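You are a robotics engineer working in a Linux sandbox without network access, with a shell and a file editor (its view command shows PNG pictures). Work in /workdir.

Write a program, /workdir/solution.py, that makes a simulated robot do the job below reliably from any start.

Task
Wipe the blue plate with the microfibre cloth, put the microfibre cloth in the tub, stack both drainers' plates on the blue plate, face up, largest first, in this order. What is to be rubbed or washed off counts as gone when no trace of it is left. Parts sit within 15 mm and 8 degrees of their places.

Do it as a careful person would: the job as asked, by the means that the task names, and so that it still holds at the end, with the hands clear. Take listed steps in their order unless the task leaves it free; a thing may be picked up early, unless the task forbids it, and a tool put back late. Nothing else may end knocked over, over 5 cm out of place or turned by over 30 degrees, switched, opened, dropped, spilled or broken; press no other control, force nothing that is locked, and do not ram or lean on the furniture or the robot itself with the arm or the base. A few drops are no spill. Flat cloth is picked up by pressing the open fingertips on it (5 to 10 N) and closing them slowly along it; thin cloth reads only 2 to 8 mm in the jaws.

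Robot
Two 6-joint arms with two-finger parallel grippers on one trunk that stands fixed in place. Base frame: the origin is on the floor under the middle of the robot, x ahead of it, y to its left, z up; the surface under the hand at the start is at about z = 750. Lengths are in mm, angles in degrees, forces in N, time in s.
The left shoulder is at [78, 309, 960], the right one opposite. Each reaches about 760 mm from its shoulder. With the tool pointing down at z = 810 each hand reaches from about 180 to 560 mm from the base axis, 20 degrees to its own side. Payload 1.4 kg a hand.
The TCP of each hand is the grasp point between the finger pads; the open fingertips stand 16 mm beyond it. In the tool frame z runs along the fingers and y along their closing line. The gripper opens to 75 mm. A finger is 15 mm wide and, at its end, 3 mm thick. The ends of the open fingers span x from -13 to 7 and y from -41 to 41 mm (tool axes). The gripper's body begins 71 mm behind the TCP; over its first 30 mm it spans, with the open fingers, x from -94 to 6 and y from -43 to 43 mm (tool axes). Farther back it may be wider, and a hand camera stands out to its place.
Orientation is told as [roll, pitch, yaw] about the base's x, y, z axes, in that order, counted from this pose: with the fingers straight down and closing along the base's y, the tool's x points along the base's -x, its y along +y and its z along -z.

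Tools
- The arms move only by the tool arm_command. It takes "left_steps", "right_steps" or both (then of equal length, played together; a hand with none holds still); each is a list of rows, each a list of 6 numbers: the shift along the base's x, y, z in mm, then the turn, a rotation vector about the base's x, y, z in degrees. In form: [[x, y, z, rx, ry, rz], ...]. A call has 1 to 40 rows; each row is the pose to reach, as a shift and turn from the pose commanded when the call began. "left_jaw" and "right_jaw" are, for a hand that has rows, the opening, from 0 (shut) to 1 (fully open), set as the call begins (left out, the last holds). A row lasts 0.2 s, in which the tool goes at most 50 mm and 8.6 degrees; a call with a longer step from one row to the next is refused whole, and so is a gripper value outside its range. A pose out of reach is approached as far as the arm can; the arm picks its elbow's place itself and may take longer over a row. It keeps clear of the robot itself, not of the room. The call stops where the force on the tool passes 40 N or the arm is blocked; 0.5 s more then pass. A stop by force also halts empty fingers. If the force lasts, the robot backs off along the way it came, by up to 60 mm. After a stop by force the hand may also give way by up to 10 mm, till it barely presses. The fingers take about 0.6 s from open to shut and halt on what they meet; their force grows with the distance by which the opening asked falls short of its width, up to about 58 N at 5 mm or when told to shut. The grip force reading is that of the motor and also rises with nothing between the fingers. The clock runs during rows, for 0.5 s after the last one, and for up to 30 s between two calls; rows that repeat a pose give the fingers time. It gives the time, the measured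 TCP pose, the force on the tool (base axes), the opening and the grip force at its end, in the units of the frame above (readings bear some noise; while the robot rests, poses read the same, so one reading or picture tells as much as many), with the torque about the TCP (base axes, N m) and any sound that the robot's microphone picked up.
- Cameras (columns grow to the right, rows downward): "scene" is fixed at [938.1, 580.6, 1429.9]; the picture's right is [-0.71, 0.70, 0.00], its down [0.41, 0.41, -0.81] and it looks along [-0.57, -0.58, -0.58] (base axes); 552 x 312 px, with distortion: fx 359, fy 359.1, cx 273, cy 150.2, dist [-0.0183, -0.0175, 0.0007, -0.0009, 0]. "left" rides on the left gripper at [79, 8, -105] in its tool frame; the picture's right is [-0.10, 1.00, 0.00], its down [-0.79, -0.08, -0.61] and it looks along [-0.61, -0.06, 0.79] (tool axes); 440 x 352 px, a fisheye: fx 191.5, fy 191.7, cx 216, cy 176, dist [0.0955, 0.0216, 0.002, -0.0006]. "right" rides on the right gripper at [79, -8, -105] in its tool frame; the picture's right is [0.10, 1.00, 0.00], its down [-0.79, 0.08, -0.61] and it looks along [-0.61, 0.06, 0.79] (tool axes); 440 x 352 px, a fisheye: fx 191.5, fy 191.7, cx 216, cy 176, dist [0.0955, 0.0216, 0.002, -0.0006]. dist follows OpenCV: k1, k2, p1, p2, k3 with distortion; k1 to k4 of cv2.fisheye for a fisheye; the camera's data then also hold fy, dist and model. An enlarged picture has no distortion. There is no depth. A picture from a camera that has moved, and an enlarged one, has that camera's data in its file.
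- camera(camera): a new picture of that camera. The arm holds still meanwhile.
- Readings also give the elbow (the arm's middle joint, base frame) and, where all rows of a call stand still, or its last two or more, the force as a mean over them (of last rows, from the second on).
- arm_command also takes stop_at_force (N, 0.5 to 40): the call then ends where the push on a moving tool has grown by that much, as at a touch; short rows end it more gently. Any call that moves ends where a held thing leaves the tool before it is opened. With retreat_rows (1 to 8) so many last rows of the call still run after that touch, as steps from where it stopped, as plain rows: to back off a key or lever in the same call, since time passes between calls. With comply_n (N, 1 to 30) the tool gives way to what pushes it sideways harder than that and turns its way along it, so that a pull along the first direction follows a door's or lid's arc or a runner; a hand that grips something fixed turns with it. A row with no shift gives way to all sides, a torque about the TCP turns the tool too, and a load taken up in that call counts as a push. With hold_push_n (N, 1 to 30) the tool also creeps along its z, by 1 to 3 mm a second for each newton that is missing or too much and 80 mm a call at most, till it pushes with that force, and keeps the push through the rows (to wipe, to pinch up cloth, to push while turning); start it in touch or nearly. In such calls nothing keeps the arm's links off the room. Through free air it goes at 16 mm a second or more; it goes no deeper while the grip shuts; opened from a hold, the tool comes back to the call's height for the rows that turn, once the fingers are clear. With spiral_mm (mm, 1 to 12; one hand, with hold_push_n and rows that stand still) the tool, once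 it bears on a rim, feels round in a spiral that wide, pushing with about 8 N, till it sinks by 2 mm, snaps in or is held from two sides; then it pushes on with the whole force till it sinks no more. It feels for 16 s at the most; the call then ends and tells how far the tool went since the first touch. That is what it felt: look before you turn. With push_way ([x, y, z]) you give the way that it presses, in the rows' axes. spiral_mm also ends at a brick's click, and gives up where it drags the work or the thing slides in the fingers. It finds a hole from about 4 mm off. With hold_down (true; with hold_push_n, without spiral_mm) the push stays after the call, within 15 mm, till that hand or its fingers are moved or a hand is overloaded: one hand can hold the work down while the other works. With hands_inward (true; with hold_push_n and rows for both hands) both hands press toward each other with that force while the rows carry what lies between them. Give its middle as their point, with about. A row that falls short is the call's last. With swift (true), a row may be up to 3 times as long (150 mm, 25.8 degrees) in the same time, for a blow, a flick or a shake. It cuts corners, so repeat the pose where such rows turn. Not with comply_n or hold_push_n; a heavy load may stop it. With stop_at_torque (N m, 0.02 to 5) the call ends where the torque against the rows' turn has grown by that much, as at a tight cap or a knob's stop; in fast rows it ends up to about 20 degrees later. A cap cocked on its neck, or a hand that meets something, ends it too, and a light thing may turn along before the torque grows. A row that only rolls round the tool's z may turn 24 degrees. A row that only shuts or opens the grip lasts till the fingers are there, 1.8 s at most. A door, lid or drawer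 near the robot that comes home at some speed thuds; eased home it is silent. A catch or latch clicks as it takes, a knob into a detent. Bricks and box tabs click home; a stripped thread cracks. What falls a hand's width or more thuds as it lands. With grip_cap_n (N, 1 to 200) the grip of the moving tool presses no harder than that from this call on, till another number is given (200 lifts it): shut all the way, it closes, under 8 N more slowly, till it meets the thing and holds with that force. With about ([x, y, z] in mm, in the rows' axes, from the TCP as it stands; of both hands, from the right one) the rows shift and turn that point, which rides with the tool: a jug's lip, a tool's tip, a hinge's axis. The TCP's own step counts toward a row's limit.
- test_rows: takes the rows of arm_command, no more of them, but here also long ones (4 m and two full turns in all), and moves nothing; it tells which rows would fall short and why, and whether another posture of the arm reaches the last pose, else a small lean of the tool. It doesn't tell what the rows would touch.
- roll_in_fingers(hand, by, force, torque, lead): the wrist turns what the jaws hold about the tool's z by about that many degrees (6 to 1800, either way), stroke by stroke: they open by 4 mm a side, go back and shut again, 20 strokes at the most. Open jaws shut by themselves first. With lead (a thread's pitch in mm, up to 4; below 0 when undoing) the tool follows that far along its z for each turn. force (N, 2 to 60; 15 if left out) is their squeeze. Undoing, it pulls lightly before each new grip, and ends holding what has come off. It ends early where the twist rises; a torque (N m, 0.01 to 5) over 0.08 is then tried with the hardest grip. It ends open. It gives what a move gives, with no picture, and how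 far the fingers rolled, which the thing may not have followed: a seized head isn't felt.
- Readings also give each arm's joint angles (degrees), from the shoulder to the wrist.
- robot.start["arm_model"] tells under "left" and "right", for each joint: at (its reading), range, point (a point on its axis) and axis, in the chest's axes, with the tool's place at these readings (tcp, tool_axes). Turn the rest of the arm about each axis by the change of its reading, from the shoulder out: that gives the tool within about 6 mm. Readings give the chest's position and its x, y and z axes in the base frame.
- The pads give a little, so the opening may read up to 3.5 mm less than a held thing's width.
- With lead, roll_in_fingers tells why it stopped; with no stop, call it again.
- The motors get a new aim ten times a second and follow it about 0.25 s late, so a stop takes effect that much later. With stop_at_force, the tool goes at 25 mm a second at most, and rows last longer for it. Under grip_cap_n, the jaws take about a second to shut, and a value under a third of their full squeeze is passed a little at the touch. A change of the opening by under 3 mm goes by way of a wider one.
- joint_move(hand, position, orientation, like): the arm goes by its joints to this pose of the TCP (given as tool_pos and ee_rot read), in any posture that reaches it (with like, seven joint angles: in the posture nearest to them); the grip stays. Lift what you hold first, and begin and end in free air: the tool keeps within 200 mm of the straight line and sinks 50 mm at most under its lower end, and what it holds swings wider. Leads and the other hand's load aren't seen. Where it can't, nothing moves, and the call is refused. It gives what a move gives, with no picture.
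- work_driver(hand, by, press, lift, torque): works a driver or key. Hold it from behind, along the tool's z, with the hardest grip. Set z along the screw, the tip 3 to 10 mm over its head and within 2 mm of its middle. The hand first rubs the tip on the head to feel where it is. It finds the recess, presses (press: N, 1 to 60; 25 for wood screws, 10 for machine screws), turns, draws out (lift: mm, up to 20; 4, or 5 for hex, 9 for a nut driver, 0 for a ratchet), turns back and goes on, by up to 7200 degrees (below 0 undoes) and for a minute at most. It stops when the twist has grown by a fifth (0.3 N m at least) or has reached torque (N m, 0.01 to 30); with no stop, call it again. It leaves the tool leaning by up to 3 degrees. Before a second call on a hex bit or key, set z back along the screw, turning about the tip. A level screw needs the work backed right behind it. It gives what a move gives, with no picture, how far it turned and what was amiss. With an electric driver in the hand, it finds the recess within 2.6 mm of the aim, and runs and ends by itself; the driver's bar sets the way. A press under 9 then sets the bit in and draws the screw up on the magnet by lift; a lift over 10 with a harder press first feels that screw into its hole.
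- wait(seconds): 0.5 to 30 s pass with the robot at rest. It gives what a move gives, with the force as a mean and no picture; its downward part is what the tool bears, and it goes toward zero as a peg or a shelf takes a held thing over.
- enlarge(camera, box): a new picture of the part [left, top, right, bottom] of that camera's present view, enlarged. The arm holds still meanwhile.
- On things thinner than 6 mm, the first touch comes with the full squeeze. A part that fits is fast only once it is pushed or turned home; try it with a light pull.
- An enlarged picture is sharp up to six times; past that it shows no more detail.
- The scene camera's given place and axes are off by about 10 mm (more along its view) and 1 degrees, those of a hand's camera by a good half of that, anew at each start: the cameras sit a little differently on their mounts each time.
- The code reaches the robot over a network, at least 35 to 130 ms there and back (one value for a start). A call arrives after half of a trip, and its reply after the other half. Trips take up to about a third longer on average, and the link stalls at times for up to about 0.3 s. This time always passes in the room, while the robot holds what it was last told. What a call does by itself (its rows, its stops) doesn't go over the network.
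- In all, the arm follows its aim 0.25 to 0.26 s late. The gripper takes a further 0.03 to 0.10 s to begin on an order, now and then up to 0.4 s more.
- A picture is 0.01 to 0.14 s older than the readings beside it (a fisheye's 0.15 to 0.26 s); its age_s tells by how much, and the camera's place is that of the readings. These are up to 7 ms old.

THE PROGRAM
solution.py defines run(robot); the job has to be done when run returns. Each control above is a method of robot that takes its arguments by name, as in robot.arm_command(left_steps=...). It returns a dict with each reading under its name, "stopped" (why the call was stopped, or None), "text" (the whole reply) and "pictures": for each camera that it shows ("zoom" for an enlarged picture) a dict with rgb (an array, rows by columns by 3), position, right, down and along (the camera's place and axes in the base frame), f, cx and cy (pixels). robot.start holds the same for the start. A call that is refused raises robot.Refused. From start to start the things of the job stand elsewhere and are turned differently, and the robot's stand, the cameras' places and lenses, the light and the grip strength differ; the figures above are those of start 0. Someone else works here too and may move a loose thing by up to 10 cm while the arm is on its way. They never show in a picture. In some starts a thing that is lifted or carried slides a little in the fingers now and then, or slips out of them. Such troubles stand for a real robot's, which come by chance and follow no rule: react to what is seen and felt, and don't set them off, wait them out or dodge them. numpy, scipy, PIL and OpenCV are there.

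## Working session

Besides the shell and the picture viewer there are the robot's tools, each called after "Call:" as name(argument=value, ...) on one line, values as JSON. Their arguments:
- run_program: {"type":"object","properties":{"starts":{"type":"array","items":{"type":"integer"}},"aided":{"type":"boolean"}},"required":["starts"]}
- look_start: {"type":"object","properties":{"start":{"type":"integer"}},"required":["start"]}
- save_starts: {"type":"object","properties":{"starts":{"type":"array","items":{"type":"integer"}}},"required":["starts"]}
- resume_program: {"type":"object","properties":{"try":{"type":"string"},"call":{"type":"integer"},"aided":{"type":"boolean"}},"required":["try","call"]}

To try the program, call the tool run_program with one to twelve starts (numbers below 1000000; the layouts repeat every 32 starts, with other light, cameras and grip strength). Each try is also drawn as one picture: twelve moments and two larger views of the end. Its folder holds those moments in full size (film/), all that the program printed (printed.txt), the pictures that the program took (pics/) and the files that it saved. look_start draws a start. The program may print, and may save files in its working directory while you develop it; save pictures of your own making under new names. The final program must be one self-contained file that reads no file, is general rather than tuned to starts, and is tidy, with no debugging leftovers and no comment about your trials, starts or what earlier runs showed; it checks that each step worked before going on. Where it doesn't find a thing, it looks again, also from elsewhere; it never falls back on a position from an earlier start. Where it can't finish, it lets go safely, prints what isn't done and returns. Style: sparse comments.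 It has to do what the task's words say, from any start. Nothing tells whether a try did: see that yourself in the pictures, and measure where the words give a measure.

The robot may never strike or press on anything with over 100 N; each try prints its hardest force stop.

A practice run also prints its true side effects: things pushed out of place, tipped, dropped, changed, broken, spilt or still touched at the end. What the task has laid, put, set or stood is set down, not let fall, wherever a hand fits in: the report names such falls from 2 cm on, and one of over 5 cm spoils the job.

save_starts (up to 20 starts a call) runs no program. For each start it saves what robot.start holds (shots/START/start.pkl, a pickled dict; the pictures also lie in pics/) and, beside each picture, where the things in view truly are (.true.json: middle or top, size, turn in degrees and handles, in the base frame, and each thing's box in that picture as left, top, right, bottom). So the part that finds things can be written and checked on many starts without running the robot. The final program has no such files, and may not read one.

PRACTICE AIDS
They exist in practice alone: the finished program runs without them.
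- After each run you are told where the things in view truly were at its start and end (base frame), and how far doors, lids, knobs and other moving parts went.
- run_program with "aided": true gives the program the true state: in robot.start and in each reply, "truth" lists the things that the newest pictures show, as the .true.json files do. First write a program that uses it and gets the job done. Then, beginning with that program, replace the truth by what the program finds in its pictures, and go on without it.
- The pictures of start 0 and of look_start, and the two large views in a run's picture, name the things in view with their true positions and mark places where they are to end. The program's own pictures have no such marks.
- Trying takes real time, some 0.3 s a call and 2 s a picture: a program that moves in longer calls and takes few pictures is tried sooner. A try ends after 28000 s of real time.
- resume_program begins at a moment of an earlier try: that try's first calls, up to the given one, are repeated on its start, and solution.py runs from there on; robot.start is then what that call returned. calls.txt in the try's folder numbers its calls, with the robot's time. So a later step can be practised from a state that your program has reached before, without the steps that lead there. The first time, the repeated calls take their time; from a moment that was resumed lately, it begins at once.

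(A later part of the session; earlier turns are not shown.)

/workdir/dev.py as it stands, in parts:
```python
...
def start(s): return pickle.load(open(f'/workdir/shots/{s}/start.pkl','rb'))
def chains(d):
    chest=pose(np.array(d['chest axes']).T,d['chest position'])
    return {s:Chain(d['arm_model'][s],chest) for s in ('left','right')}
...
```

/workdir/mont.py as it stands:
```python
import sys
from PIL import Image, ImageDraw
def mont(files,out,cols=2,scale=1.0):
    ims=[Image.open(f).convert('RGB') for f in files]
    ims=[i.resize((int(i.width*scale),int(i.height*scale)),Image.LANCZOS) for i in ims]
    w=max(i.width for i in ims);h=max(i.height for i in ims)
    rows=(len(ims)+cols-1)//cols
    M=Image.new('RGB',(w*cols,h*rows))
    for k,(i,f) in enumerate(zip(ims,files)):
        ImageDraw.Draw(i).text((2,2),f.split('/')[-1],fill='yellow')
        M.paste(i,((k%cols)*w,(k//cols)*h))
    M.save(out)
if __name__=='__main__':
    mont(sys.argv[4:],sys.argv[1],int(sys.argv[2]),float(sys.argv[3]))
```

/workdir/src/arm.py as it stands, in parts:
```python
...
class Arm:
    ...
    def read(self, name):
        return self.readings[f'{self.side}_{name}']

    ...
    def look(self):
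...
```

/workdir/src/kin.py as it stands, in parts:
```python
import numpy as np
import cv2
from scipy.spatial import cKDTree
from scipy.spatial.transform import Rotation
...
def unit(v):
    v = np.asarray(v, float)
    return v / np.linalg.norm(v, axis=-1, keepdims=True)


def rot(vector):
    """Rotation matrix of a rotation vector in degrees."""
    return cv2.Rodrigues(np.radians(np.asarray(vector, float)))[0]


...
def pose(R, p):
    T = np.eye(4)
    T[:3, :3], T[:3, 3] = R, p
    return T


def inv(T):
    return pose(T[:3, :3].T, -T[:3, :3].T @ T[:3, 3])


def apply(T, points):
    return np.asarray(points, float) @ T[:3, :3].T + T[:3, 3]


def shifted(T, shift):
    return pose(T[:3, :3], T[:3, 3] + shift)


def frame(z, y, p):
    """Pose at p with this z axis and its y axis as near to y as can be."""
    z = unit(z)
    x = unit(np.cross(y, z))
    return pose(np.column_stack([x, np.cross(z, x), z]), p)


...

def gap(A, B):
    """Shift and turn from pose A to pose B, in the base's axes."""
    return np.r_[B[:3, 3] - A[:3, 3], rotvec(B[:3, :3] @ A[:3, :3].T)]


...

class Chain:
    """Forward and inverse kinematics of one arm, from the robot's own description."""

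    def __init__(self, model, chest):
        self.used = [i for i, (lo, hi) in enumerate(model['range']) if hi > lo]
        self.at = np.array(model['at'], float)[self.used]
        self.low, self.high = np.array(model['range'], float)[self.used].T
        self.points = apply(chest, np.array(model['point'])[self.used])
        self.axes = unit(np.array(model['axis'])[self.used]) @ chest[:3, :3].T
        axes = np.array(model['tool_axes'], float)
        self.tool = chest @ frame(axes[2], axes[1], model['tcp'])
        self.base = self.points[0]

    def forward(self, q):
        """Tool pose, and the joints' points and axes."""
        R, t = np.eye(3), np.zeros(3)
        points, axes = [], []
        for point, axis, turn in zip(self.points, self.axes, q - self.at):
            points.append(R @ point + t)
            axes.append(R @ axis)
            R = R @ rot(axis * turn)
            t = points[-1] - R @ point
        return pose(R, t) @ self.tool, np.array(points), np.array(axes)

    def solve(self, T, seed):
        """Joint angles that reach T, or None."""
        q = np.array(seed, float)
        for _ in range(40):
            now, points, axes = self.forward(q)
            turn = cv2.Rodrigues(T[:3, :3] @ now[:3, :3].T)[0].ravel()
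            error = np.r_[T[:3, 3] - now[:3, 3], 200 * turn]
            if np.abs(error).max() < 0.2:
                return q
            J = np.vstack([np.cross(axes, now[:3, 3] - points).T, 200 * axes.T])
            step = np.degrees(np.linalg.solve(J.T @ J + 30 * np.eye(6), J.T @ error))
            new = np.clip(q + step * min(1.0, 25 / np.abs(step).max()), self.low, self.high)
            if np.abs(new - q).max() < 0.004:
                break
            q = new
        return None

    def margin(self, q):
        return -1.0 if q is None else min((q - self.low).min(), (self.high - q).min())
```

View /workdir/pics/b.png

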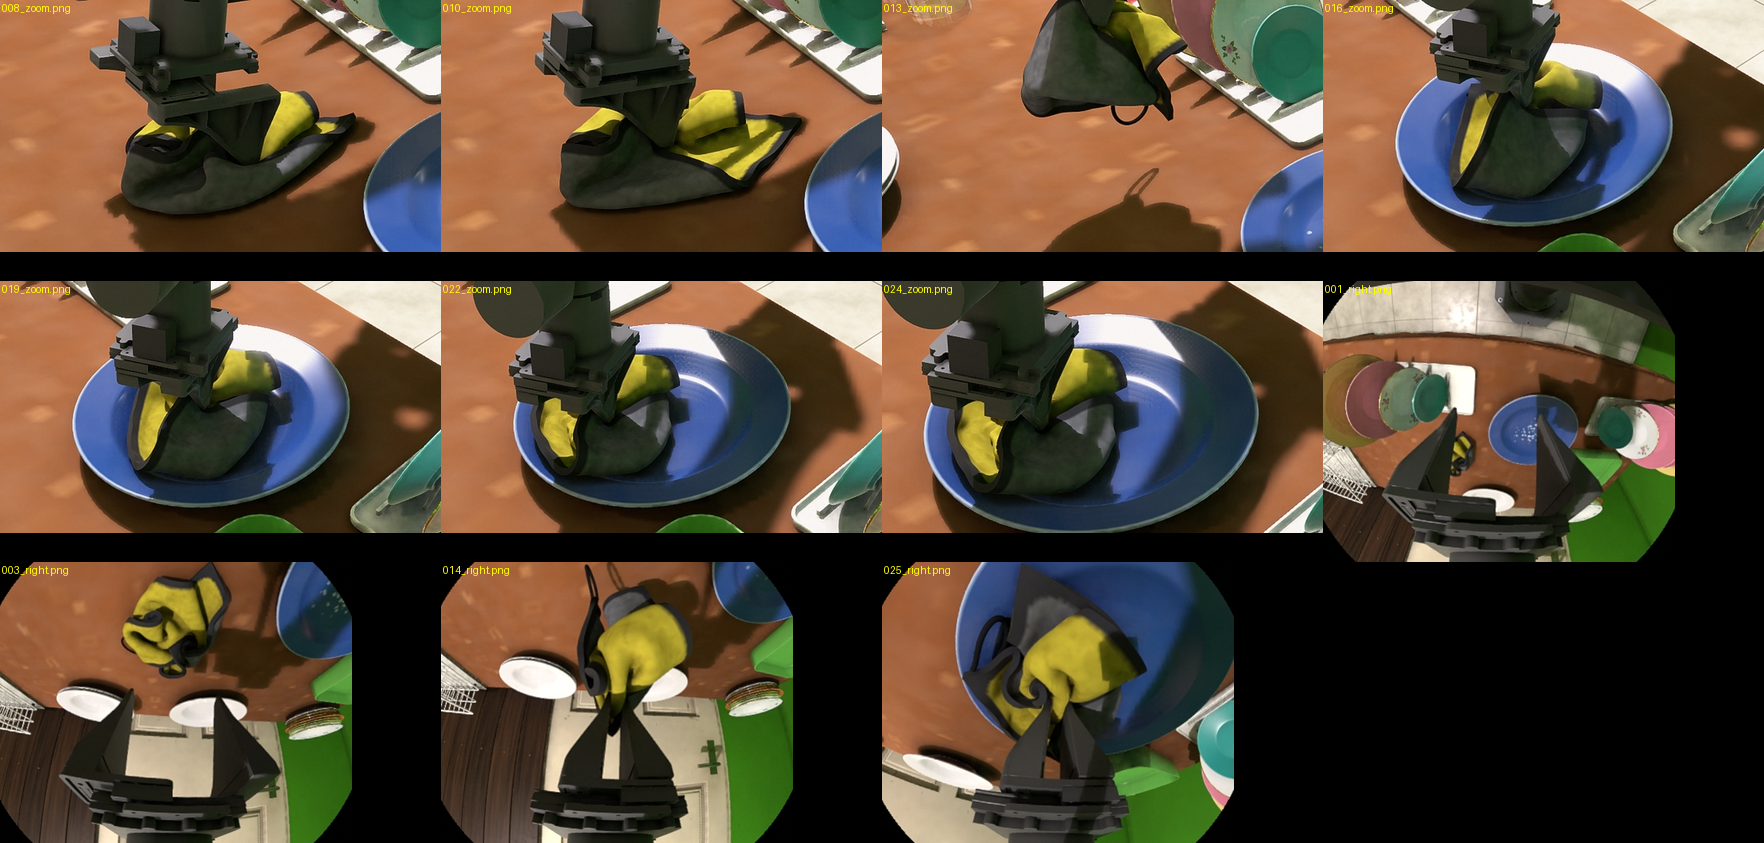

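```bash
cd /workdir; cp src/kin.py src/kin_old.py; python3 - <<'E'
s=open('src/kin.py').read()
i=s.index('class Chain:')
head=s[:i]
head=head.replace('''import numpy as np
import cv2
''','''"""Wipes the blue plate, puts the cloth in the tub, and stacks the drainers' plates on the blue plate.

Plates are found by fitting their rims to the edges in the hand cameras' pictures. The same fits tell how far
a hand truly is from where it is read, so each grasp and each set-down is aimed from a close look.
"""
from collections import namedtuple

import cv2
import numpy as np
''')
head=head.replace('''def gap(A, B):''','''def angle_about(axis, a, b):
    """The turn about the axis that takes a to b."""
    return np.degrees(np.arctan2(axis @ np.cross(a, b), a @ b - (a @ axis) * (b @ axis)))


def gap(A, B):''')
head=head.replace('''def frame(z, y, p):''','''def backed(T, distance):
    """A tool pose drawn back along its fingers."""
    return shifted(T, -distance * T[:3, 2])


def frame(z, y, p):''')
body='''class Chain:
    """Kinematics of one arm (yaw, three pitch joints, yaw, roll), from the robot's own description."""

    def __init__(self, model, chest):
        self.used = [i for i, (low, high) in enumerate(model['range']) if high > low]
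        self.at = np.array(model['at'], float)[self.used]
        self.low, self.high = np.array(model['range'], float)[self.used].T
        self.points = apply(chest, np.array(model['point'])[self.used])
        self.axes = unit(np.array(model['axis'])[self.used]) @ chest[:3, :3].T
        self.tool = chest @ frame(model['tool_axes'][2], model['tool_axes'][1], model['tcp'])
        self.base = self.points[0]
        self.wrist = self.points[4] + self.axes[4] * ((self.points[5] - self.points[4]) @ self.axes[4])

    def forward(self, q):
        """The tool's pose, and the joints' points and axes."""
        R, t = np.eye(3), np.zeros(3)
        points, axes = [], []
        for point, axis, turn in zip(self.points, self.axes, q - self.at):
            points.append(R @ point + t)
            axes.append(R @ axis)
            R = R @ rot(axis * turn)
            t = points[-1] - R @ point
        return pose(R, t) @ self.tool, np.array(points), np.array(axes)

    def solve(self, T):
        """Joint angles for T, within their limits or not; None if T is too far away."""
        swivel, pitch, _, _, yaw, roll = self.axes
        motion = T @ inv(self.tool)
        wrist = apply(motion, self.wrist) - self.base
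        q0 = angle_about(swivel, self.wrist - self.base, wrist)
        back = rot(-q0 * swivel)
        R = back @ motion[:3, :3]
        total = angle_about(pitch, np.cross(pitch, roll), np.cross(pitch, R @ roll))
        pitched = rot(total * pitch)
        q4 = angle_about(yaw, roll, pitched.T @ R @ roll)
        q5 = angle_about(roll, yaw, (pitched @ rot(q4 * yaw)).T @ R @ yaw)
        reach = back @ wrist + self.base + pitched @ (self.points[3] - self.wrist) - self.points[1]
        upper, lower = np.diff(self.points[1:4], axis=0)
        a, b, c = (np.linalg.norm(np.cross(pitch, v)) for v in (upper, lower, reach))
        if not abs(a - b) < c < a + b:
            return None
        q2 = np.degrees(np.arccos((c * c - a * a - b * b) / (2 * a * b))) - angle_about(pitch, upper, lower)
        q1 = angle_about(pitch, upper + rot(q2 * pitch) @ lower, reach)
        middle = (self.low + self.high) / 2
        return (self.at + [q0, q1, q2, total - q1 - q2, q4, q5] - middle + 180) % 360 - 180 + middle

    def margin(self, q):
        """Degrees to the nearest joint limit, a nearly straight elbow counting as one."""
        if q is None:
            return -90.0
        return min((q - self.low).min(), (self.high - q).min(), (q[2] - 24) / 2)
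'''
open('src/kin.py','w').write(head+body)
E
python3 - <<'E'
from dev import *
rng=np.random.default_rng(0)
for s in (0,11):
  for side,C in chains(start(s)).items():
    errs=[];t0=time.time()
    for k in range(300):
        q=np.array([rng.uniform(-60,60),rng.uniform(-20,70),rng.uniform(30,150),rng.uniform(-80,80),rng.uniform(30,150),rng.uniform(-110,110)])
        T=C.forward(q)[0]; q2=C.solve(T); errs.append(np.abs(q2-q).max())
    print(side,np.percentile(errs,[50,90,95,100]).round(2).tolist(),(time.time()-t0)/300)
E
ls runs/007_start0/film; python3 mont.py pics/a.png 2 1.6 runs/007_start0/pics/07[5-9]_right.png runs/007_start0/pics/08[0-3]_right.png; ls runs/007_start0/pics | grep png | tr '\n' ' '
```

```text
left [0.01, 0.03, 0.04, 180.02] 0.00035713752110799155
right [0.01, 0.01, 0.02, 180.0] 0.00035467227300008136
left [0.0, 0.0, 0.01, 179.99] 0.00035091876983642576
right [0.0, 0.01, 0.02, 180.03] 0.0003494604428609212
00_0s.png
01_11s.png
02_23s.png
03_29s.png
04_41s.png
05_53s.png
06_65s.png
07_76s.png
08_87s.png
09_94s.png
10_104s.png
11_112s.png
000_left.png 000_right.png 000_scene.png 001_left.png 002_right.png 004_right.png 007_right.png 020_right.png 026_right.png 032_zoom.png 035_zoom.png 042_left.png 044_left.png 056_left.png 062_left.png 068_zoom.png 071_zoom.png 078_right.png 080_right.png 093_right.png 097_right.png 103_zoom.png 107_zoom.png 
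```

```bash
cd /workdir && ls -la . src runs && cat src/kin.py src/cam.py
```

```text
.:
total 92
drwxr-xr-x  7 agent agent  4096 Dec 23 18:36 .
drwxr-xr-x 22 root  root   4096 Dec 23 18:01 ..
-rw-r--r--  1 agent agent  2577 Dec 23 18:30 dev.py
-rw-r--r--  1 agent agent   628 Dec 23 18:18 mont.py
drwxr-xr-x  2 agent agent  4096 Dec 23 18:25 pics
drwxr-xr-x  8 agent agent  4096 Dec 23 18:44 runs
drwxr-xr-x 35 agent agent  4096 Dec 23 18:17 shots
-rw-r--r--  1 agent agent   634 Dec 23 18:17 show_truth.py
-rw-r--r--  1 agent agent  1020 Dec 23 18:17 show_truth2.py
-rw-r--r--  1 agent agent   489 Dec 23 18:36 showlog.py
-rw-r--r--  1 agent agent 24652 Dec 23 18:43 solution.py
drwxr-xr-x  2 agent agent  4096 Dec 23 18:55 src
drwxr-xr-x  3 agent agent  4096 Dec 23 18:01 start0
-rw-r--r--  1 agent agent  1188 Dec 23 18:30 t1.py
-rw-r--r--  1 agent agent   647 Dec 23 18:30 t2.py
-rw-r--r--  1 agent agent   669 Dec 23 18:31 t3.py
-rw-r--r--  1 agent agent  2140 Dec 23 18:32 t4.py

runs:
total 32
drwxr-xr-x 8 agent agent 4096 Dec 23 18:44 .
drwxr-xr-x 7 agent agent 4096 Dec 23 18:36 ..
drwxr-xr-x 4 agent agent 4096 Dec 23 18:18 004_start0
drwxr-xr-x 4 agent agent 4096 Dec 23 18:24 005_start0
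drwxr-xr-x 4 agent agent 4096 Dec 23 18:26 006_start0
drwxr-xr-x 4 agent agent 4096 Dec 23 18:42 007_start0
drwxr-xr-x 4 agent agent 4096 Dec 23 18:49 008_start0
drwxr-xr-x 4 agent agent 4096 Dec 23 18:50 008_start9

src:
total 72
drwxr-xr-x 2 agent agent 4096 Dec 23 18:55 .
drwxr-xr-x 7 agent agent 4096 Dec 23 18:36 ..
-rw-r--r-- 1 agent agent 5628 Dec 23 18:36 arm.py
-rw-r--r-- 1 agent agent 2676 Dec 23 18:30 cam.py
-rw-r--r-- 1 agent agent 1875 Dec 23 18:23 e1.py
-rw-r--r-- 1 agent agent 1072 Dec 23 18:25 e2.py
-rw-r--r-- 1 agent agent 6941 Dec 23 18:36 e3.py
-rw-r--r-- 1 agent agent 2130 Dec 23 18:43 e4.py
-rw-r--r-- 1 agent agent 1423 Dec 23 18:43 e_common.py
-rw-r--r-- 1 agent agent 2921 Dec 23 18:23 explore_motion.py
-rw-r--r-- 1 agent agent 9297 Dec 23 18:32 fit.py
-rw-r--r-- 1 agent agent 4905 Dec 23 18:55 kin.py
-rw-r--r-- 1 agent agent 3498 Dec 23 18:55 kin_old.py
"""Wipes the blue plate, puts the cloth in the tub, and stacks the drainers' plates on the blue plate.

Plates are found by fitting their rims to the edges in the hand cameras' pictures. The same fits tell how far
a hand truly is from where it is read, so each grasp and each set-down is aimed from a close look.
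"""
from collections import namedtuple

import cv2
import numpy as np
from scipy.spatial import cKDTree
from scipy.spatial.transform import Rotation

UP = np.array([0.0, 0.0, 1.0])
TOOL_DOWN = np.diag([-1.0, 1.0, -1.0])


# ---------------------------------------------------------------- geometry

def unit(v):
    v = np.asarray(v, float)
    return v / np.linalg.norm(v, axis=-1, keepdims=True)


def rot(vector):
    """Rotation matrix of a rotation vector in degrees."""
    return cv2.Rodrigues(np.radians(np.asarray(vector, float)))[0]


def rotvec(R):
    return Rotation.from_matrix(R).as_rotvec(degrees=True)


def pose(R, p):
    T = np.eye(4)
    T[:3, :3], T[:3, 3] = R, p
    return T


def inv(T):
    return pose(T[:3, :3].T, -T[:3, :3].T @ T[:3, 3])


def apply(T, points):
    return np.asarray(points, float) @ T[:3, :3].T + T[:3, 3]


def shifted(T, shift):
    return pose(T[:3, :3], T[:3, 3] + shift)


def backed(T, distance):
    """A tool pose drawn back along its fingers."""
    return shifted(T, -distance * T[:3, 2])


def frame(z, y, p):
    """Pose at p with this z axis and its y axis as near to y as can be."""
    z = unit(z)
    x = unit(np.cross(y, z))
    return pose(np.column_stack([x, np.cross(z, x), z]), p)


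def heading(degrees):
    return np.array([np.cos(np.radians(degrees)), np.sin(np.radians(degrees)), 0.0])


def azimuth(v):
    return np.degrees(np.arctan2(v[1], v[0]))


def angle_about(axis, a, b):
    """The turn about the axis that takes a to b."""
    return np.degrees(np.arctan2(axis @ np.cross(a, b), a @ b - (a @ axis) * (b @ axis)))


def gap(A, B):
    """Shift and turn from pose A to pose B, in the base's axes."""
    return np.r_[B[:3, 3] - A[:3, 3], rotvec(B[:3, :3] @ A[:3, :3].T)]


def between(A, B, t):
    d = gap(A, B) * t
    return pose(rot(d[3:]) @ A[:3, :3], A[:3, 3] + d[:3])


class Chain:
    """Kinematics of one arm (yaw, three pitch joints, yaw, roll), from the robot's own description."""

    def __init__(self, model, chest):
        self.used = [i for i, (low, high) in enumerate(model['range']) if high > low]
        self.at = np.array(model['at'], float)[self.used]
        self.low, self.high = np.array(model['range'], float)[self.used].T
        self.points = apply(chest, np.array(model['point'])[self.used])
        self.axes = unit(np.array(model['axis'])[self.used]) @ chest[:3, :3].T
        self.tool = chest @ frame(model['tool_axes'][2], model['tool_axes'][1], model['tcp'])
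        self.base = self.points[0]
        self.wrist = self.points[4] + self.axes[4] * ((self.points[5] - self.points[4]) @ self.axes[4])

    def forward(self, q):
        """The tool's pose, and the joints' points and axes."""
        R, t = np.eye(3), np.zeros(3)
        points, axes = [], []
        for point, axis, turn in zip(self.points, self.axes, q - self.at):
            points.append(R @ point + t)
            axes.append(R @ axis)
            R = R @ rot(axis * turn)
            t = points[-1] - R @ point
        return pose(R, t) @ self.tool, np.array(points), np.array(axes)

    def solve(self, T):
        """Joint angles for T, within their limits or not; None if T is too far away."""
        swivel, pitch, _, _, yaw, roll = self.axes
        motion = T @ inv(self.tool)
        wrist = apply(motion, self.wrist) - self.base
        q0 = angle_about(swivel, self.wrist - self.base, wrist)
        back = rot(-q0 * swivel)
        R = back @ motion[:3, :3]
        total = angle_about(pitch, np.cross(pitch, roll), np.cross(pitch, R @ roll))
        pitched = rot(total * pitch)
        q4 = angle_about(yaw, roll, pitched.T @ R @ roll)
        q5 = angle_about(roll, yaw, (pitched @ rot(q4 * yaw)).T @ R @ yaw)
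        reach = back @ wrist + self.base + pitched @ (self.points[3] - self.wrist) - self.points[1]
        upper, lower = np.diff(self.points[1:4], axis=0)
        a, b, c = (np.linalg.norm(np.cross(pitch, v)) for v in (upper, lower, reach))
        if not abs(a - b) < c < a + b:
            return None
        q2 = np.degrees(np.arccos((c * c - a * a - b * b) / (2 * a * b))) - angle_about(pitch, upper, lower)
        q1 = angle_about(pitch, upper + rot(q2 * pitch) @ lower, reach)
        middle = (self.low + self.high) / 2
        return (self.at + [q0, q1, q2, total - q1 - q2, q4, q5] - middle + 180) % 360 - 180 + middle

    def margin(self, q):
        """Degrees to the nearest joint limit, a nearly straight elbow counting as one."""
        if q is None:
            return -90.0
        return min((q - self.low).min(), (self.high - q).min(), (q[2] - 24) / 2)


# ---------------------------------------------------------------- cameras

class View:
    """A picture with its camera's pose and lens."""

    def __init__(self, picture):
        self.rgb = np.asarray(picture['rgb'])
        self.T = frame(picture['along'], picture['down'], picture['position'])
        self.f = np.array([picture['f'], picture.get('fy', picture['f'])], float)
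        self.c = np.array([picture['cx'], picture['cy']], float)
        self.model = picture.get('model')
        self.dist = np.asarray(picture.get('dist', np.zeros(5)), float)
        self.size = np.array(self.rgb.shape[1::-1])
        self.zoom = 1.0
        self.clear = np.ones(self.rgb.shape[:2], bool)
        self.clear[:3] = self.clear[-3:] = self.clear[:, :3] = self.clear[:, -3:] = False
        if self.model == 'fisheye':
            v, u = np.indices(self.clear.shape)
            self.clear &= np.hypot(u - self.c[0], v - self.c[1]) < 1.15 * self.f[0]
        self._edges = None

    def edges(self):
        if self._edges is None:
            self._edges = Edges(self.rgb)
        return self._edges

    def shows(self, px):
        u, v = np.moveaxis(np.clip(np.rint(px), 0, self.size - 1).astype(int), -1, 0)
        return self.clear[v, u]

    def cover(self, points, margin=5):
        """Marks the convex body with these corners as standing in the way."""
        t = np.linspace(0, 1, 7)[:, None, None, None]
        px = self.project((points[:, None] * t + points * (1 - t)).reshape(-1, 3))
        hull = cv2.convexHull(np.clip(px, -2000, 2000).astype(np.int32))
        mask = cv2.fillConvexPoly(np.zeros(self.clear.shape, np.uint8), hull, 1)
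        self.clear &= cv2.polylines(mask, [hull], True, 1, 2 * margin) == 0

    def pixels(self, P):
        """Pixels of points given in the camera's frame."""
        k = self.dist
        if self.model == 'fisheye':
            r = np.hypot(P[..., 0], P[..., 1]) + 1e-9
            t = np.arctan2(r, P[..., 2])
            s = np.minimum(t, 1.6) ** 2
            xy = P[..., :2] * (t * (1 + s * (k[0] + s * (k[1] + s * (k[2] + s * k[3])))) / r)[..., None]
        else:
            xy = P[..., :2] / np.maximum(P[..., 2:], 1e-3)
            if self.model == 'radial':
                x, y = xy[..., 0], xy[..., 1]
                s = np.minimum(x * x + y * y, 1.5)
                g = 1 + s * (k[0] + s * (k[1] + s * k[4]))
                xy = np.stack([x * g + 2 * k[2] * x * y + k[3] * (s + 2 * x * x),
                               y * g + k[2] * (s + 2 * y * y) + 2 * k[3] * x * y], -1)
        return xy * self.f + self.c

    def project(self, points):
        return self.pixels(apply(inv(self.T), points))
```

```bash
cd /workdir && cat src/fit.py src/arm.py
```

```text
# ---------------------------------------------------------------- fitting rims to a picture

class Edges:
    """The thin colour edges of a picture, with their directions."""
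    BINS = 12

    def __init__(self, rgb):
        root = np.sqrt(cv2.GaussianBlur(rgb.astype(np.float32), (0, 0), 0.9) + 12)
        grey = root.mean(2, keepdims=True)
        tones = np.concatenate([grey, 1.6 * (root - grey)], 2)
        gx, gy = (cv2.Sobel(tones, cv2.CV_32F, *d, ksize=3, scale=0.125) for d in ((1, 0), (0, 1)))
        a, b, c = (gx * gx).sum(2), (gx * gy).sum(2), (gy * gy).sum(2)
        power = np.sqrt(np.hypot(a - c, 2 * b))
        angle = 0.5 * np.arctan2(2 * b, a - c)
        v, u = np.indices(power.shape, dtype=np.float32)
        nx, ny = np.cos(angle), np.sin(angle)
        ahead, behind = (cv2.remap(power, u + s * nx, v + s * ny, cv2.INTER_LINEAR) for s in (1, -1))
        peak = (power >= ahead) & (power > behind) & (power > max(0.13, 2.5 * np.median(power)))
        step = (0.5 * (behind - ahead) / np.minimum(ahead + behind - 2 * power, -1e-6))[peak]
        self.normals = np.column_stack([nx[peak], ny[peak]])
        self.points = np.column_stack([u[peak], v[peak]]) + self.normals * step[:, None]
        self.tree = cKDTree(self.key(self.points, self.normals))
        self.distance = np.empty((self.BINS,) + power.shape, np.float32)
        for k in range(self.BINS):
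            alike = peak & (np.abs(np.cos(angle - k * np.pi / self.BINS)) > np.cos(np.radians(17)))
            self.distance[k] = cv2.distanceTransform((~alike).astype(np.uint8), cv2.DIST_L2, 3)

    @staticmethod
    def key(points, normals):
        x, y = normals.T
        return np.column_stack([points, 4 * (x * x - y * y), 8 * x * y])


def spin(axis, about=(0, 0, 0)):
    """The twist of a turn by the rotation vector `axis` (degrees) about a point."""
    w = np.radians(np.asarray(axis, float))
    return np.r_[w, np.cross(about, w)]


def slide(shift):
    return np.r_[0.0, 0.0, 0.0, shift]


def moved(centres, normals, twists):
    w, v = twists[..., :3], twists[..., 3:]
    u = np.cross(w, centres) + v
    wu, wn = np.cross(w, u), np.cross(w, normals)
    return centres + u + wu / 2 + np.cross(w, wu) / 6, unit(normals + wn + np.cross(w, wn) / 2)


class Rim:
    """A plate's rim: a circle in space, its normal on the plate's face side."""

    def __init__(self, centre, normal, radius):
        self.centre, self.normal, self.radius = np.array(centre, float), unit(normal), radius

    def at(self, T):
        return Rim(apply(T, self.centre), T[:3, :3] @ self.normal, self.radius)

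    def points(self, n=48):
        a = unit(np.cross(self.normal, np.eye(3)[np.argmin(np.abs(self.normal))]))
        t = np.linspace(0, 2 * np.pi, n, endpoint=False)[:, None]
        return self.centre + self.radius * (np.cos(t) * a + np.sin(t) * np.cross(self.normal, a))

    def hides(self, eye, points):
        ray = points - eye
        t = ((self.centre - eye) @ self.normal) / (ray @ self.normal + 1e-9)
        inside = np.linalg.norm(eye + t[:, None] * ray - self.centre, axis=1) < self.radius + 1
        return inside & (t > 0) & (t < 1)


class OutlineFit:
    """Lays outlines on a picture's edges. The unknowns x count in standard deviations of their freedoms."""

    def __init__(self, view, count, freedoms):
        self.view, self.edges = view, view.edges()
        self.modes = np.zeros((len(freedoms), count, 6))
        for mode, (twist, which) in zip(self.modes, freedoms):
            mode[slice(None) if which is None else which] = twist

    def outline(self, x, n):
        """Pixels along the outlines, and the outlines' normals there."""
        px = self.view.project(self.points(np.tensordot(x, self.modes, 1), n))
        return px, unit(np.gradient(px, axis=-2)[..., ::-1] * [1, -1] + 1e-9)

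    def visible(self, x, n):
        return self.view.shows(self.outline(x, n)[0])

    def match(self, x, shown, blur):
        px, normals = (a[..., shown, :] for a in self.outline(x, shown.shape[1]))
        u, v = np.moveaxis(np.clip(np.rint(px), 0, self.view.size - 1).astype(int), -1, 0)
        k = np.rint(np.arctan2(normals[..., 1], normals[..., 0]) * Edges.BINS / np.pi).astype(int)
        near = 1 / (1 + (self.edges.distance[k % Edges.BINS, v, u] / blur) ** 2)
        return np.where(self.view.clear[v, u], near, 0.25).mean(-1)

    def search(self, tries, keep):
        """Several good guesses, by annealed random search."""
        rng = np.random.default_rng(1)
        m = len(self.modes)
        shown = self.visible(np.zeros(m), 36)
        if shown.sum() < 6:
            shown[:] = True
        x = rng.normal(size=(tries, m))
        x[0] = 0
        px = self.outline(np.vstack([np.zeros(m), 0.01 * np.eye(m)]), 36)[0][:, shown]
        J = (px[1:] - px[0]).reshape(m, -1) * 100 / np.sqrt(shown.sum())
        stiffness, ways = np.linalg.eigh(J @ J.T)
        for blur, count in ((7, 120), (5, 80), (3.5, 50), (2.5, 30), (1.8, keep)):
            blur *= self.view.zoom
            score = np.concatenate([self.match(part, shown, blur) for part in np.array_split(x, len(x) // 1500 + 1)])
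            best, rest = [], x[np.argsort(0.004 * (x * x).sum(1) - score)[:1500]]
            while len(rest) and len(best) < count:
                best.append(rest[0])
                rest = rest[np.linalg.norm((rest - rest[0]) @ J, axis=1) > 0.9 * blur]
            spread = ways / np.sqrt(4 + np.abs(stiffness) / (0.55 * blur) ** 2)
            x = np.repeat(best, 1500 // len(best), 0)
            x = np.vstack([best, x + rng.normal(size=x.shape) @ spread.T])
        return best

    def refine(self, x, gates=(4, 3, 2, 1.5, 1.2, 1, 1)):
        """Least squares from a guess. Gives x, its score, and each outline's shares in sight and on an edge."""
        m, zoom = len(x), self.view.zoom
        for gate in gates:
            shown = self.visible(x, 120)
            if shown.sum() < 8:
                return x, 0.0, shown.mean(1), 0 * shown.mean(1)
            px, normals = self.outline(x + np.vstack([np.zeros(m), 0.01 * np.eye(m)]), 120)
            px, normals = px[:, shown], normals[0, shown]
            off, near = self.edges.tree.query(Edges.key(px[0], normals))
            error = ((self.edges.points[near] - px[0]) * normals).sum(1)
            weight = 1 / (1 + (off / (1.5 * gate * zoom)) ** 4) / (1 + (error / (gate * zoom)) ** 2)
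            J = ((px[1:] - px[0]) * normals).sum(2) * 100
            JW = J * weight / (3 * gate * zoom) ** 2
            x = x + np.linalg.solve(JW @ J.T + np.eye(m), JW @ error - x)
        hits = np.zeros(shown.shape)
        hits[shown] = 1 / (1 + (off / (2 * zoom)) ** 4)
        return x, hits.sum() / (shown.sum() + 12) - 0.004 * x @ x, shown.mean(1), hits.sum(1) / (shown.sum(1) + 4)

    def solve(self, tries=3000, keep=8):
        guesses = self.search(tries, keep) if tries else [np.zeros(len(self.modes))]
        self.x, self.score, self.seen, self.found = max(map(self.refine, guesses), key=lambda result: result[1])
        self.twists = np.tensordot(self.x, self.modes, 1)
        return self


class LineFit(OutlineFit):
    """Outlines given as polylines."""

    def __init__(self, view, lines, freedoms):
        super().__init__(view, len(lines), freedoms)
        self.lines = [np.asarray(line, float) for line in lines]

    def points(self, twists, n):
        points = []
        for line in self.lines:
            run = np.r_[0, np.cumsum(np.linalg.norm(np.diff(line, axis=0), axis=1))]
            points.append(np.column_stack([np.interp(np.linspace(0, run[-1], n), run, c) for c in line.T]))
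        return moved(np.array(points), UP, twists[..., None, :])[0]

    def motion(self, k=0):
        return pose(rot(np.degrees(self.twists[k, :3])), moved(np.zeros(3), UP, self.twists[k])[0])


class RimFit(OutlineFit):
    """Rims of plates, which hide each other and may be hidden by other plates."""

    def __init__(self, view, rims, freedoms, screens=()):
        super().__init__(view, len(rims), freedoms)
        self.screens = list(screens)
        self.centres = np.array([r.centre for r in rims])
        self.normals = np.array([r.normal for r in rims])
        self.radii = np.array([r.radius for r in rims])
        self.across = np.eye(3)[np.argmin(np.abs(self.normals), 1)]

    def points(self, twists, n):
        centres, normals = moved(self.centres, self.normals, twists)
        a = unit(np.cross(normals, self.across))[..., None, :] * self.radii[:, None, None]
        b = np.cross(normals[..., None, :], a)
        t = np.linspace(0, 2 * np.pi, n, endpoint=False)[:, None]
        return centres[..., None, :] + np.cos(t) * a + np.sin(t) * b

    def placed(self, twists):
        return [Rim(*r) for r in zip(*moved(self.centres, self.normals, twists), self.radii)]

    def visible(self, x, n):
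        twists = np.tensordot(x, self.modes, 1)
        points, rims = self.points(twists, n), self.placed(twists)
        shown = self.view.shows(self.view.project(points))
        for k in range(len(rims)):
            for other in rims[:k] + rims[k + 1:] + self.screens:
                shown[k] &= ~other.hides(self.view.T[:3, 3], points[k])
        return shown

    @property
    def rims(self):
        return self.placed(self.twists)


# ---------------------------------------------------------------- the arms

FINGER = np.array([[7.5, 23.9, -53.5], [5.5, 8.2, -9.3], [6.8, 2.7, 15.9],
                   [5.6, 0.5, 16.5], [-6.7, 0.3, 15.3], [-46.8, 2.3, -31.0]])
HAND_BALLS = np.array(
    [[-12, 0, -25, 16], [-12, 0, -52, 24], [-42, 0, -52, 24], [-72, 0, -60, 24], [30, 0, -112, 9], [86, 0, -113, 26]]
    + [[x, y, -86, 17] for x in (-80, -44, -9) for y in (-28, 28)] + [[-44, 0, z, 31] for z in (-120, -150, -180)],
    float)


class Trouble(Exception):
    """A step did not work."""


class Arm:
    def __init__(self, robot, side, readings):
        self.robot, self.side, self.readings = robot, side, readings
        self.sign = 1 if side == 'right' else -1
        chest = pose(np.array(readings['chest axes']).T, readings['chest position'])
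        self.chain = Chain(robot.start['arm_model'][side], chest)
        self.mount = frame([-0.609, 0.06 * self.sign, 0.791], [-0.787, 0.078 * self.sign, -0.612],
                           [79, -7.7 * self.sign, -104.8])

    def read(self, name):
        return self.readings[f'{self.side}_{name}']

    @property
    def T(self):
        R = Rotation.from_euler('xyz', self.read('ee_rot'), degrees=True).as_matrix()
        return pose(R @ TOOL_DOWN, self.read('tool_pos'))

    @property
    def q(self):
        return np.array(self.read('joint angles'))[self.chain.used]

    def command(self, rows, jaw=None, **options):
        if jaw is not None:
            options[self.side + '_jaw'] = float(np.clip(jaw / 75, 0, 1))
        options[self.side + '_steps'] = np.round(rows, 3).tolist()
        self.readings.update(self.robot.arm_command(**options))
        return self.readings['stopped']

    def grip(self, opening, rows=3, **options):
        self.command(np.zeros((rows, 6)), opening, **options)
        return self.read('opening')

    def follow(self, poses, speed=40.0, turn=7.0, **options):
        """Goes through the poses, easing in and out. Gives the reason if it was stopped."""
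        poses = [self.T] + list(poses)
        cost = np.array([max(np.linalg.norm(d[:3]) / speed, np.linalg.norm(d[3:]) / turn, 1e-6)
                         for d in map(gap, poses, poses[1:])])
        ends = np.r_[0, np.cumsum(cost)]
        n = int(np.ceil(ends[-1] + (1 if ends[-1] > 0.5 else 0)))
        steps = np.minimum(1, 0.5 + 0.5 * np.minimum(np.arange(n), np.arange(n)[::-1]))
        path = [poses[0]]
        for s in np.cumsum(steps) / steps.sum() * ends[-1]:
            i = min(np.searchsorted(ends, s), len(cost)) - 1
            path.append(between(poses[i], poses[i + 1], (s - ends[i]) / cost[i]))
        for k in range(0, n, 40):
            stopped = self.command([gap(path[k], T) for T in path[k + 1:k + 41]], **options)
            if stopped:
                return stopped
        return None

    def settle(self, T, within=1.5):
        """Takes out what the soft joints have left of the way to T."""
        for _ in range(3):
            d = gap(self.T, T)
            if np.linalg.norm(d[:3]) < within and np.linalg.norm(d[3:]) < 0.7 * within:
                break
            self.follow([T], speed=15)

    def solve(self, T, seed=None):
        return self.chain.solve(T, self.q if seed is None else seed)

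    def arc(self, q0, q1, n=12):
        return [self.chain.forward(q0 + (q1 - q0) * t)[0] for t in np.linspace(0, 1, n + 1)[1:]]

    def margin(self, poses, seed=None):
        """The least distance from a joint limit along the poses, and the postures there."""
        postures = [self.q if seed is None else seed]
        for T in poses:
            postures.append(self.chain.solve(T, postures[-1]))
            if postures[-1] is None:
                return -1.0, []
        return min(map(self.chain.margin, postures[1:])), postures[1:]

    def balls(self, q):
        """Centres and radii of balls that stand for the hand, wrist and forearm."""
        T, points, axes = self.chain.forward(q)
        hand = apply(T, HAND_BALLS[:, :3])
        motor = points[4] + 12 * unit(points[4] - hand[-1] + 13 * T[:3, 2] * -1)
        wrist = [motor, (motor + points[3]) / 2, points[3] + 15 * axes[3], points[3] - 15 * axes[3]]
        forearm = [points[3] + (points[2] - points[3]) * t for t in (0.2, 0.4, 0.6)]
        return np.vstack([hand, wrist, forearm]), np.r_[HAND_BALLS[:, 3], [34] * 7]

    def look(self):
        view = View(self.robot.camera(camera=self.side)['pictures'][self.side])
        view.T = self.T @ self.mount
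        half = self.read('opening') / 2
        for s in (-1, 1):
            view.cover(apply(self.T, [[x, s * (half + y), z] for xs, ys, z in (
                ((-7, 7), (0, 3), 16), ((-94, 7), (2, 26), -62), ((-94, 7), (2, 26), -74)) for x in xs for y in ys]), 2)
        view.cover(apply(self.T, [[x, y, z] for x in (-94, 7) for y in (-45, 45) for z in (-68, -125)]))
        return view

    def calibrate(self):
        """Finds where the camera sits on the hand, from the outline of the open fingers."""
        view = View(self.robot.camera(camera=self.side)['pictures'][self.side])
        view.T = self.mount
        fingers = [(FINGER + [0, self.read('opening') / 2, 0]) * [1, s, 1] for s in (-1, 1)]
        freedoms = [(slide(size * way), None) for size, way in zip((4, 4, 8), self.mount[:3, :3].T)]
        freedoms += [(spin(0.4 * way, self.mount[:3, 3]), None) for way in np.eye(3)]
        fit = LineFit(view, [f[part] for f in fingers for part in np.s_[:3, 2:5, 4:]], freedoms).solve()
        if fit.score > 0.5:
            self.mount = inv(fit.motion()) @ self.mount
        return fit.score > 0.5
```

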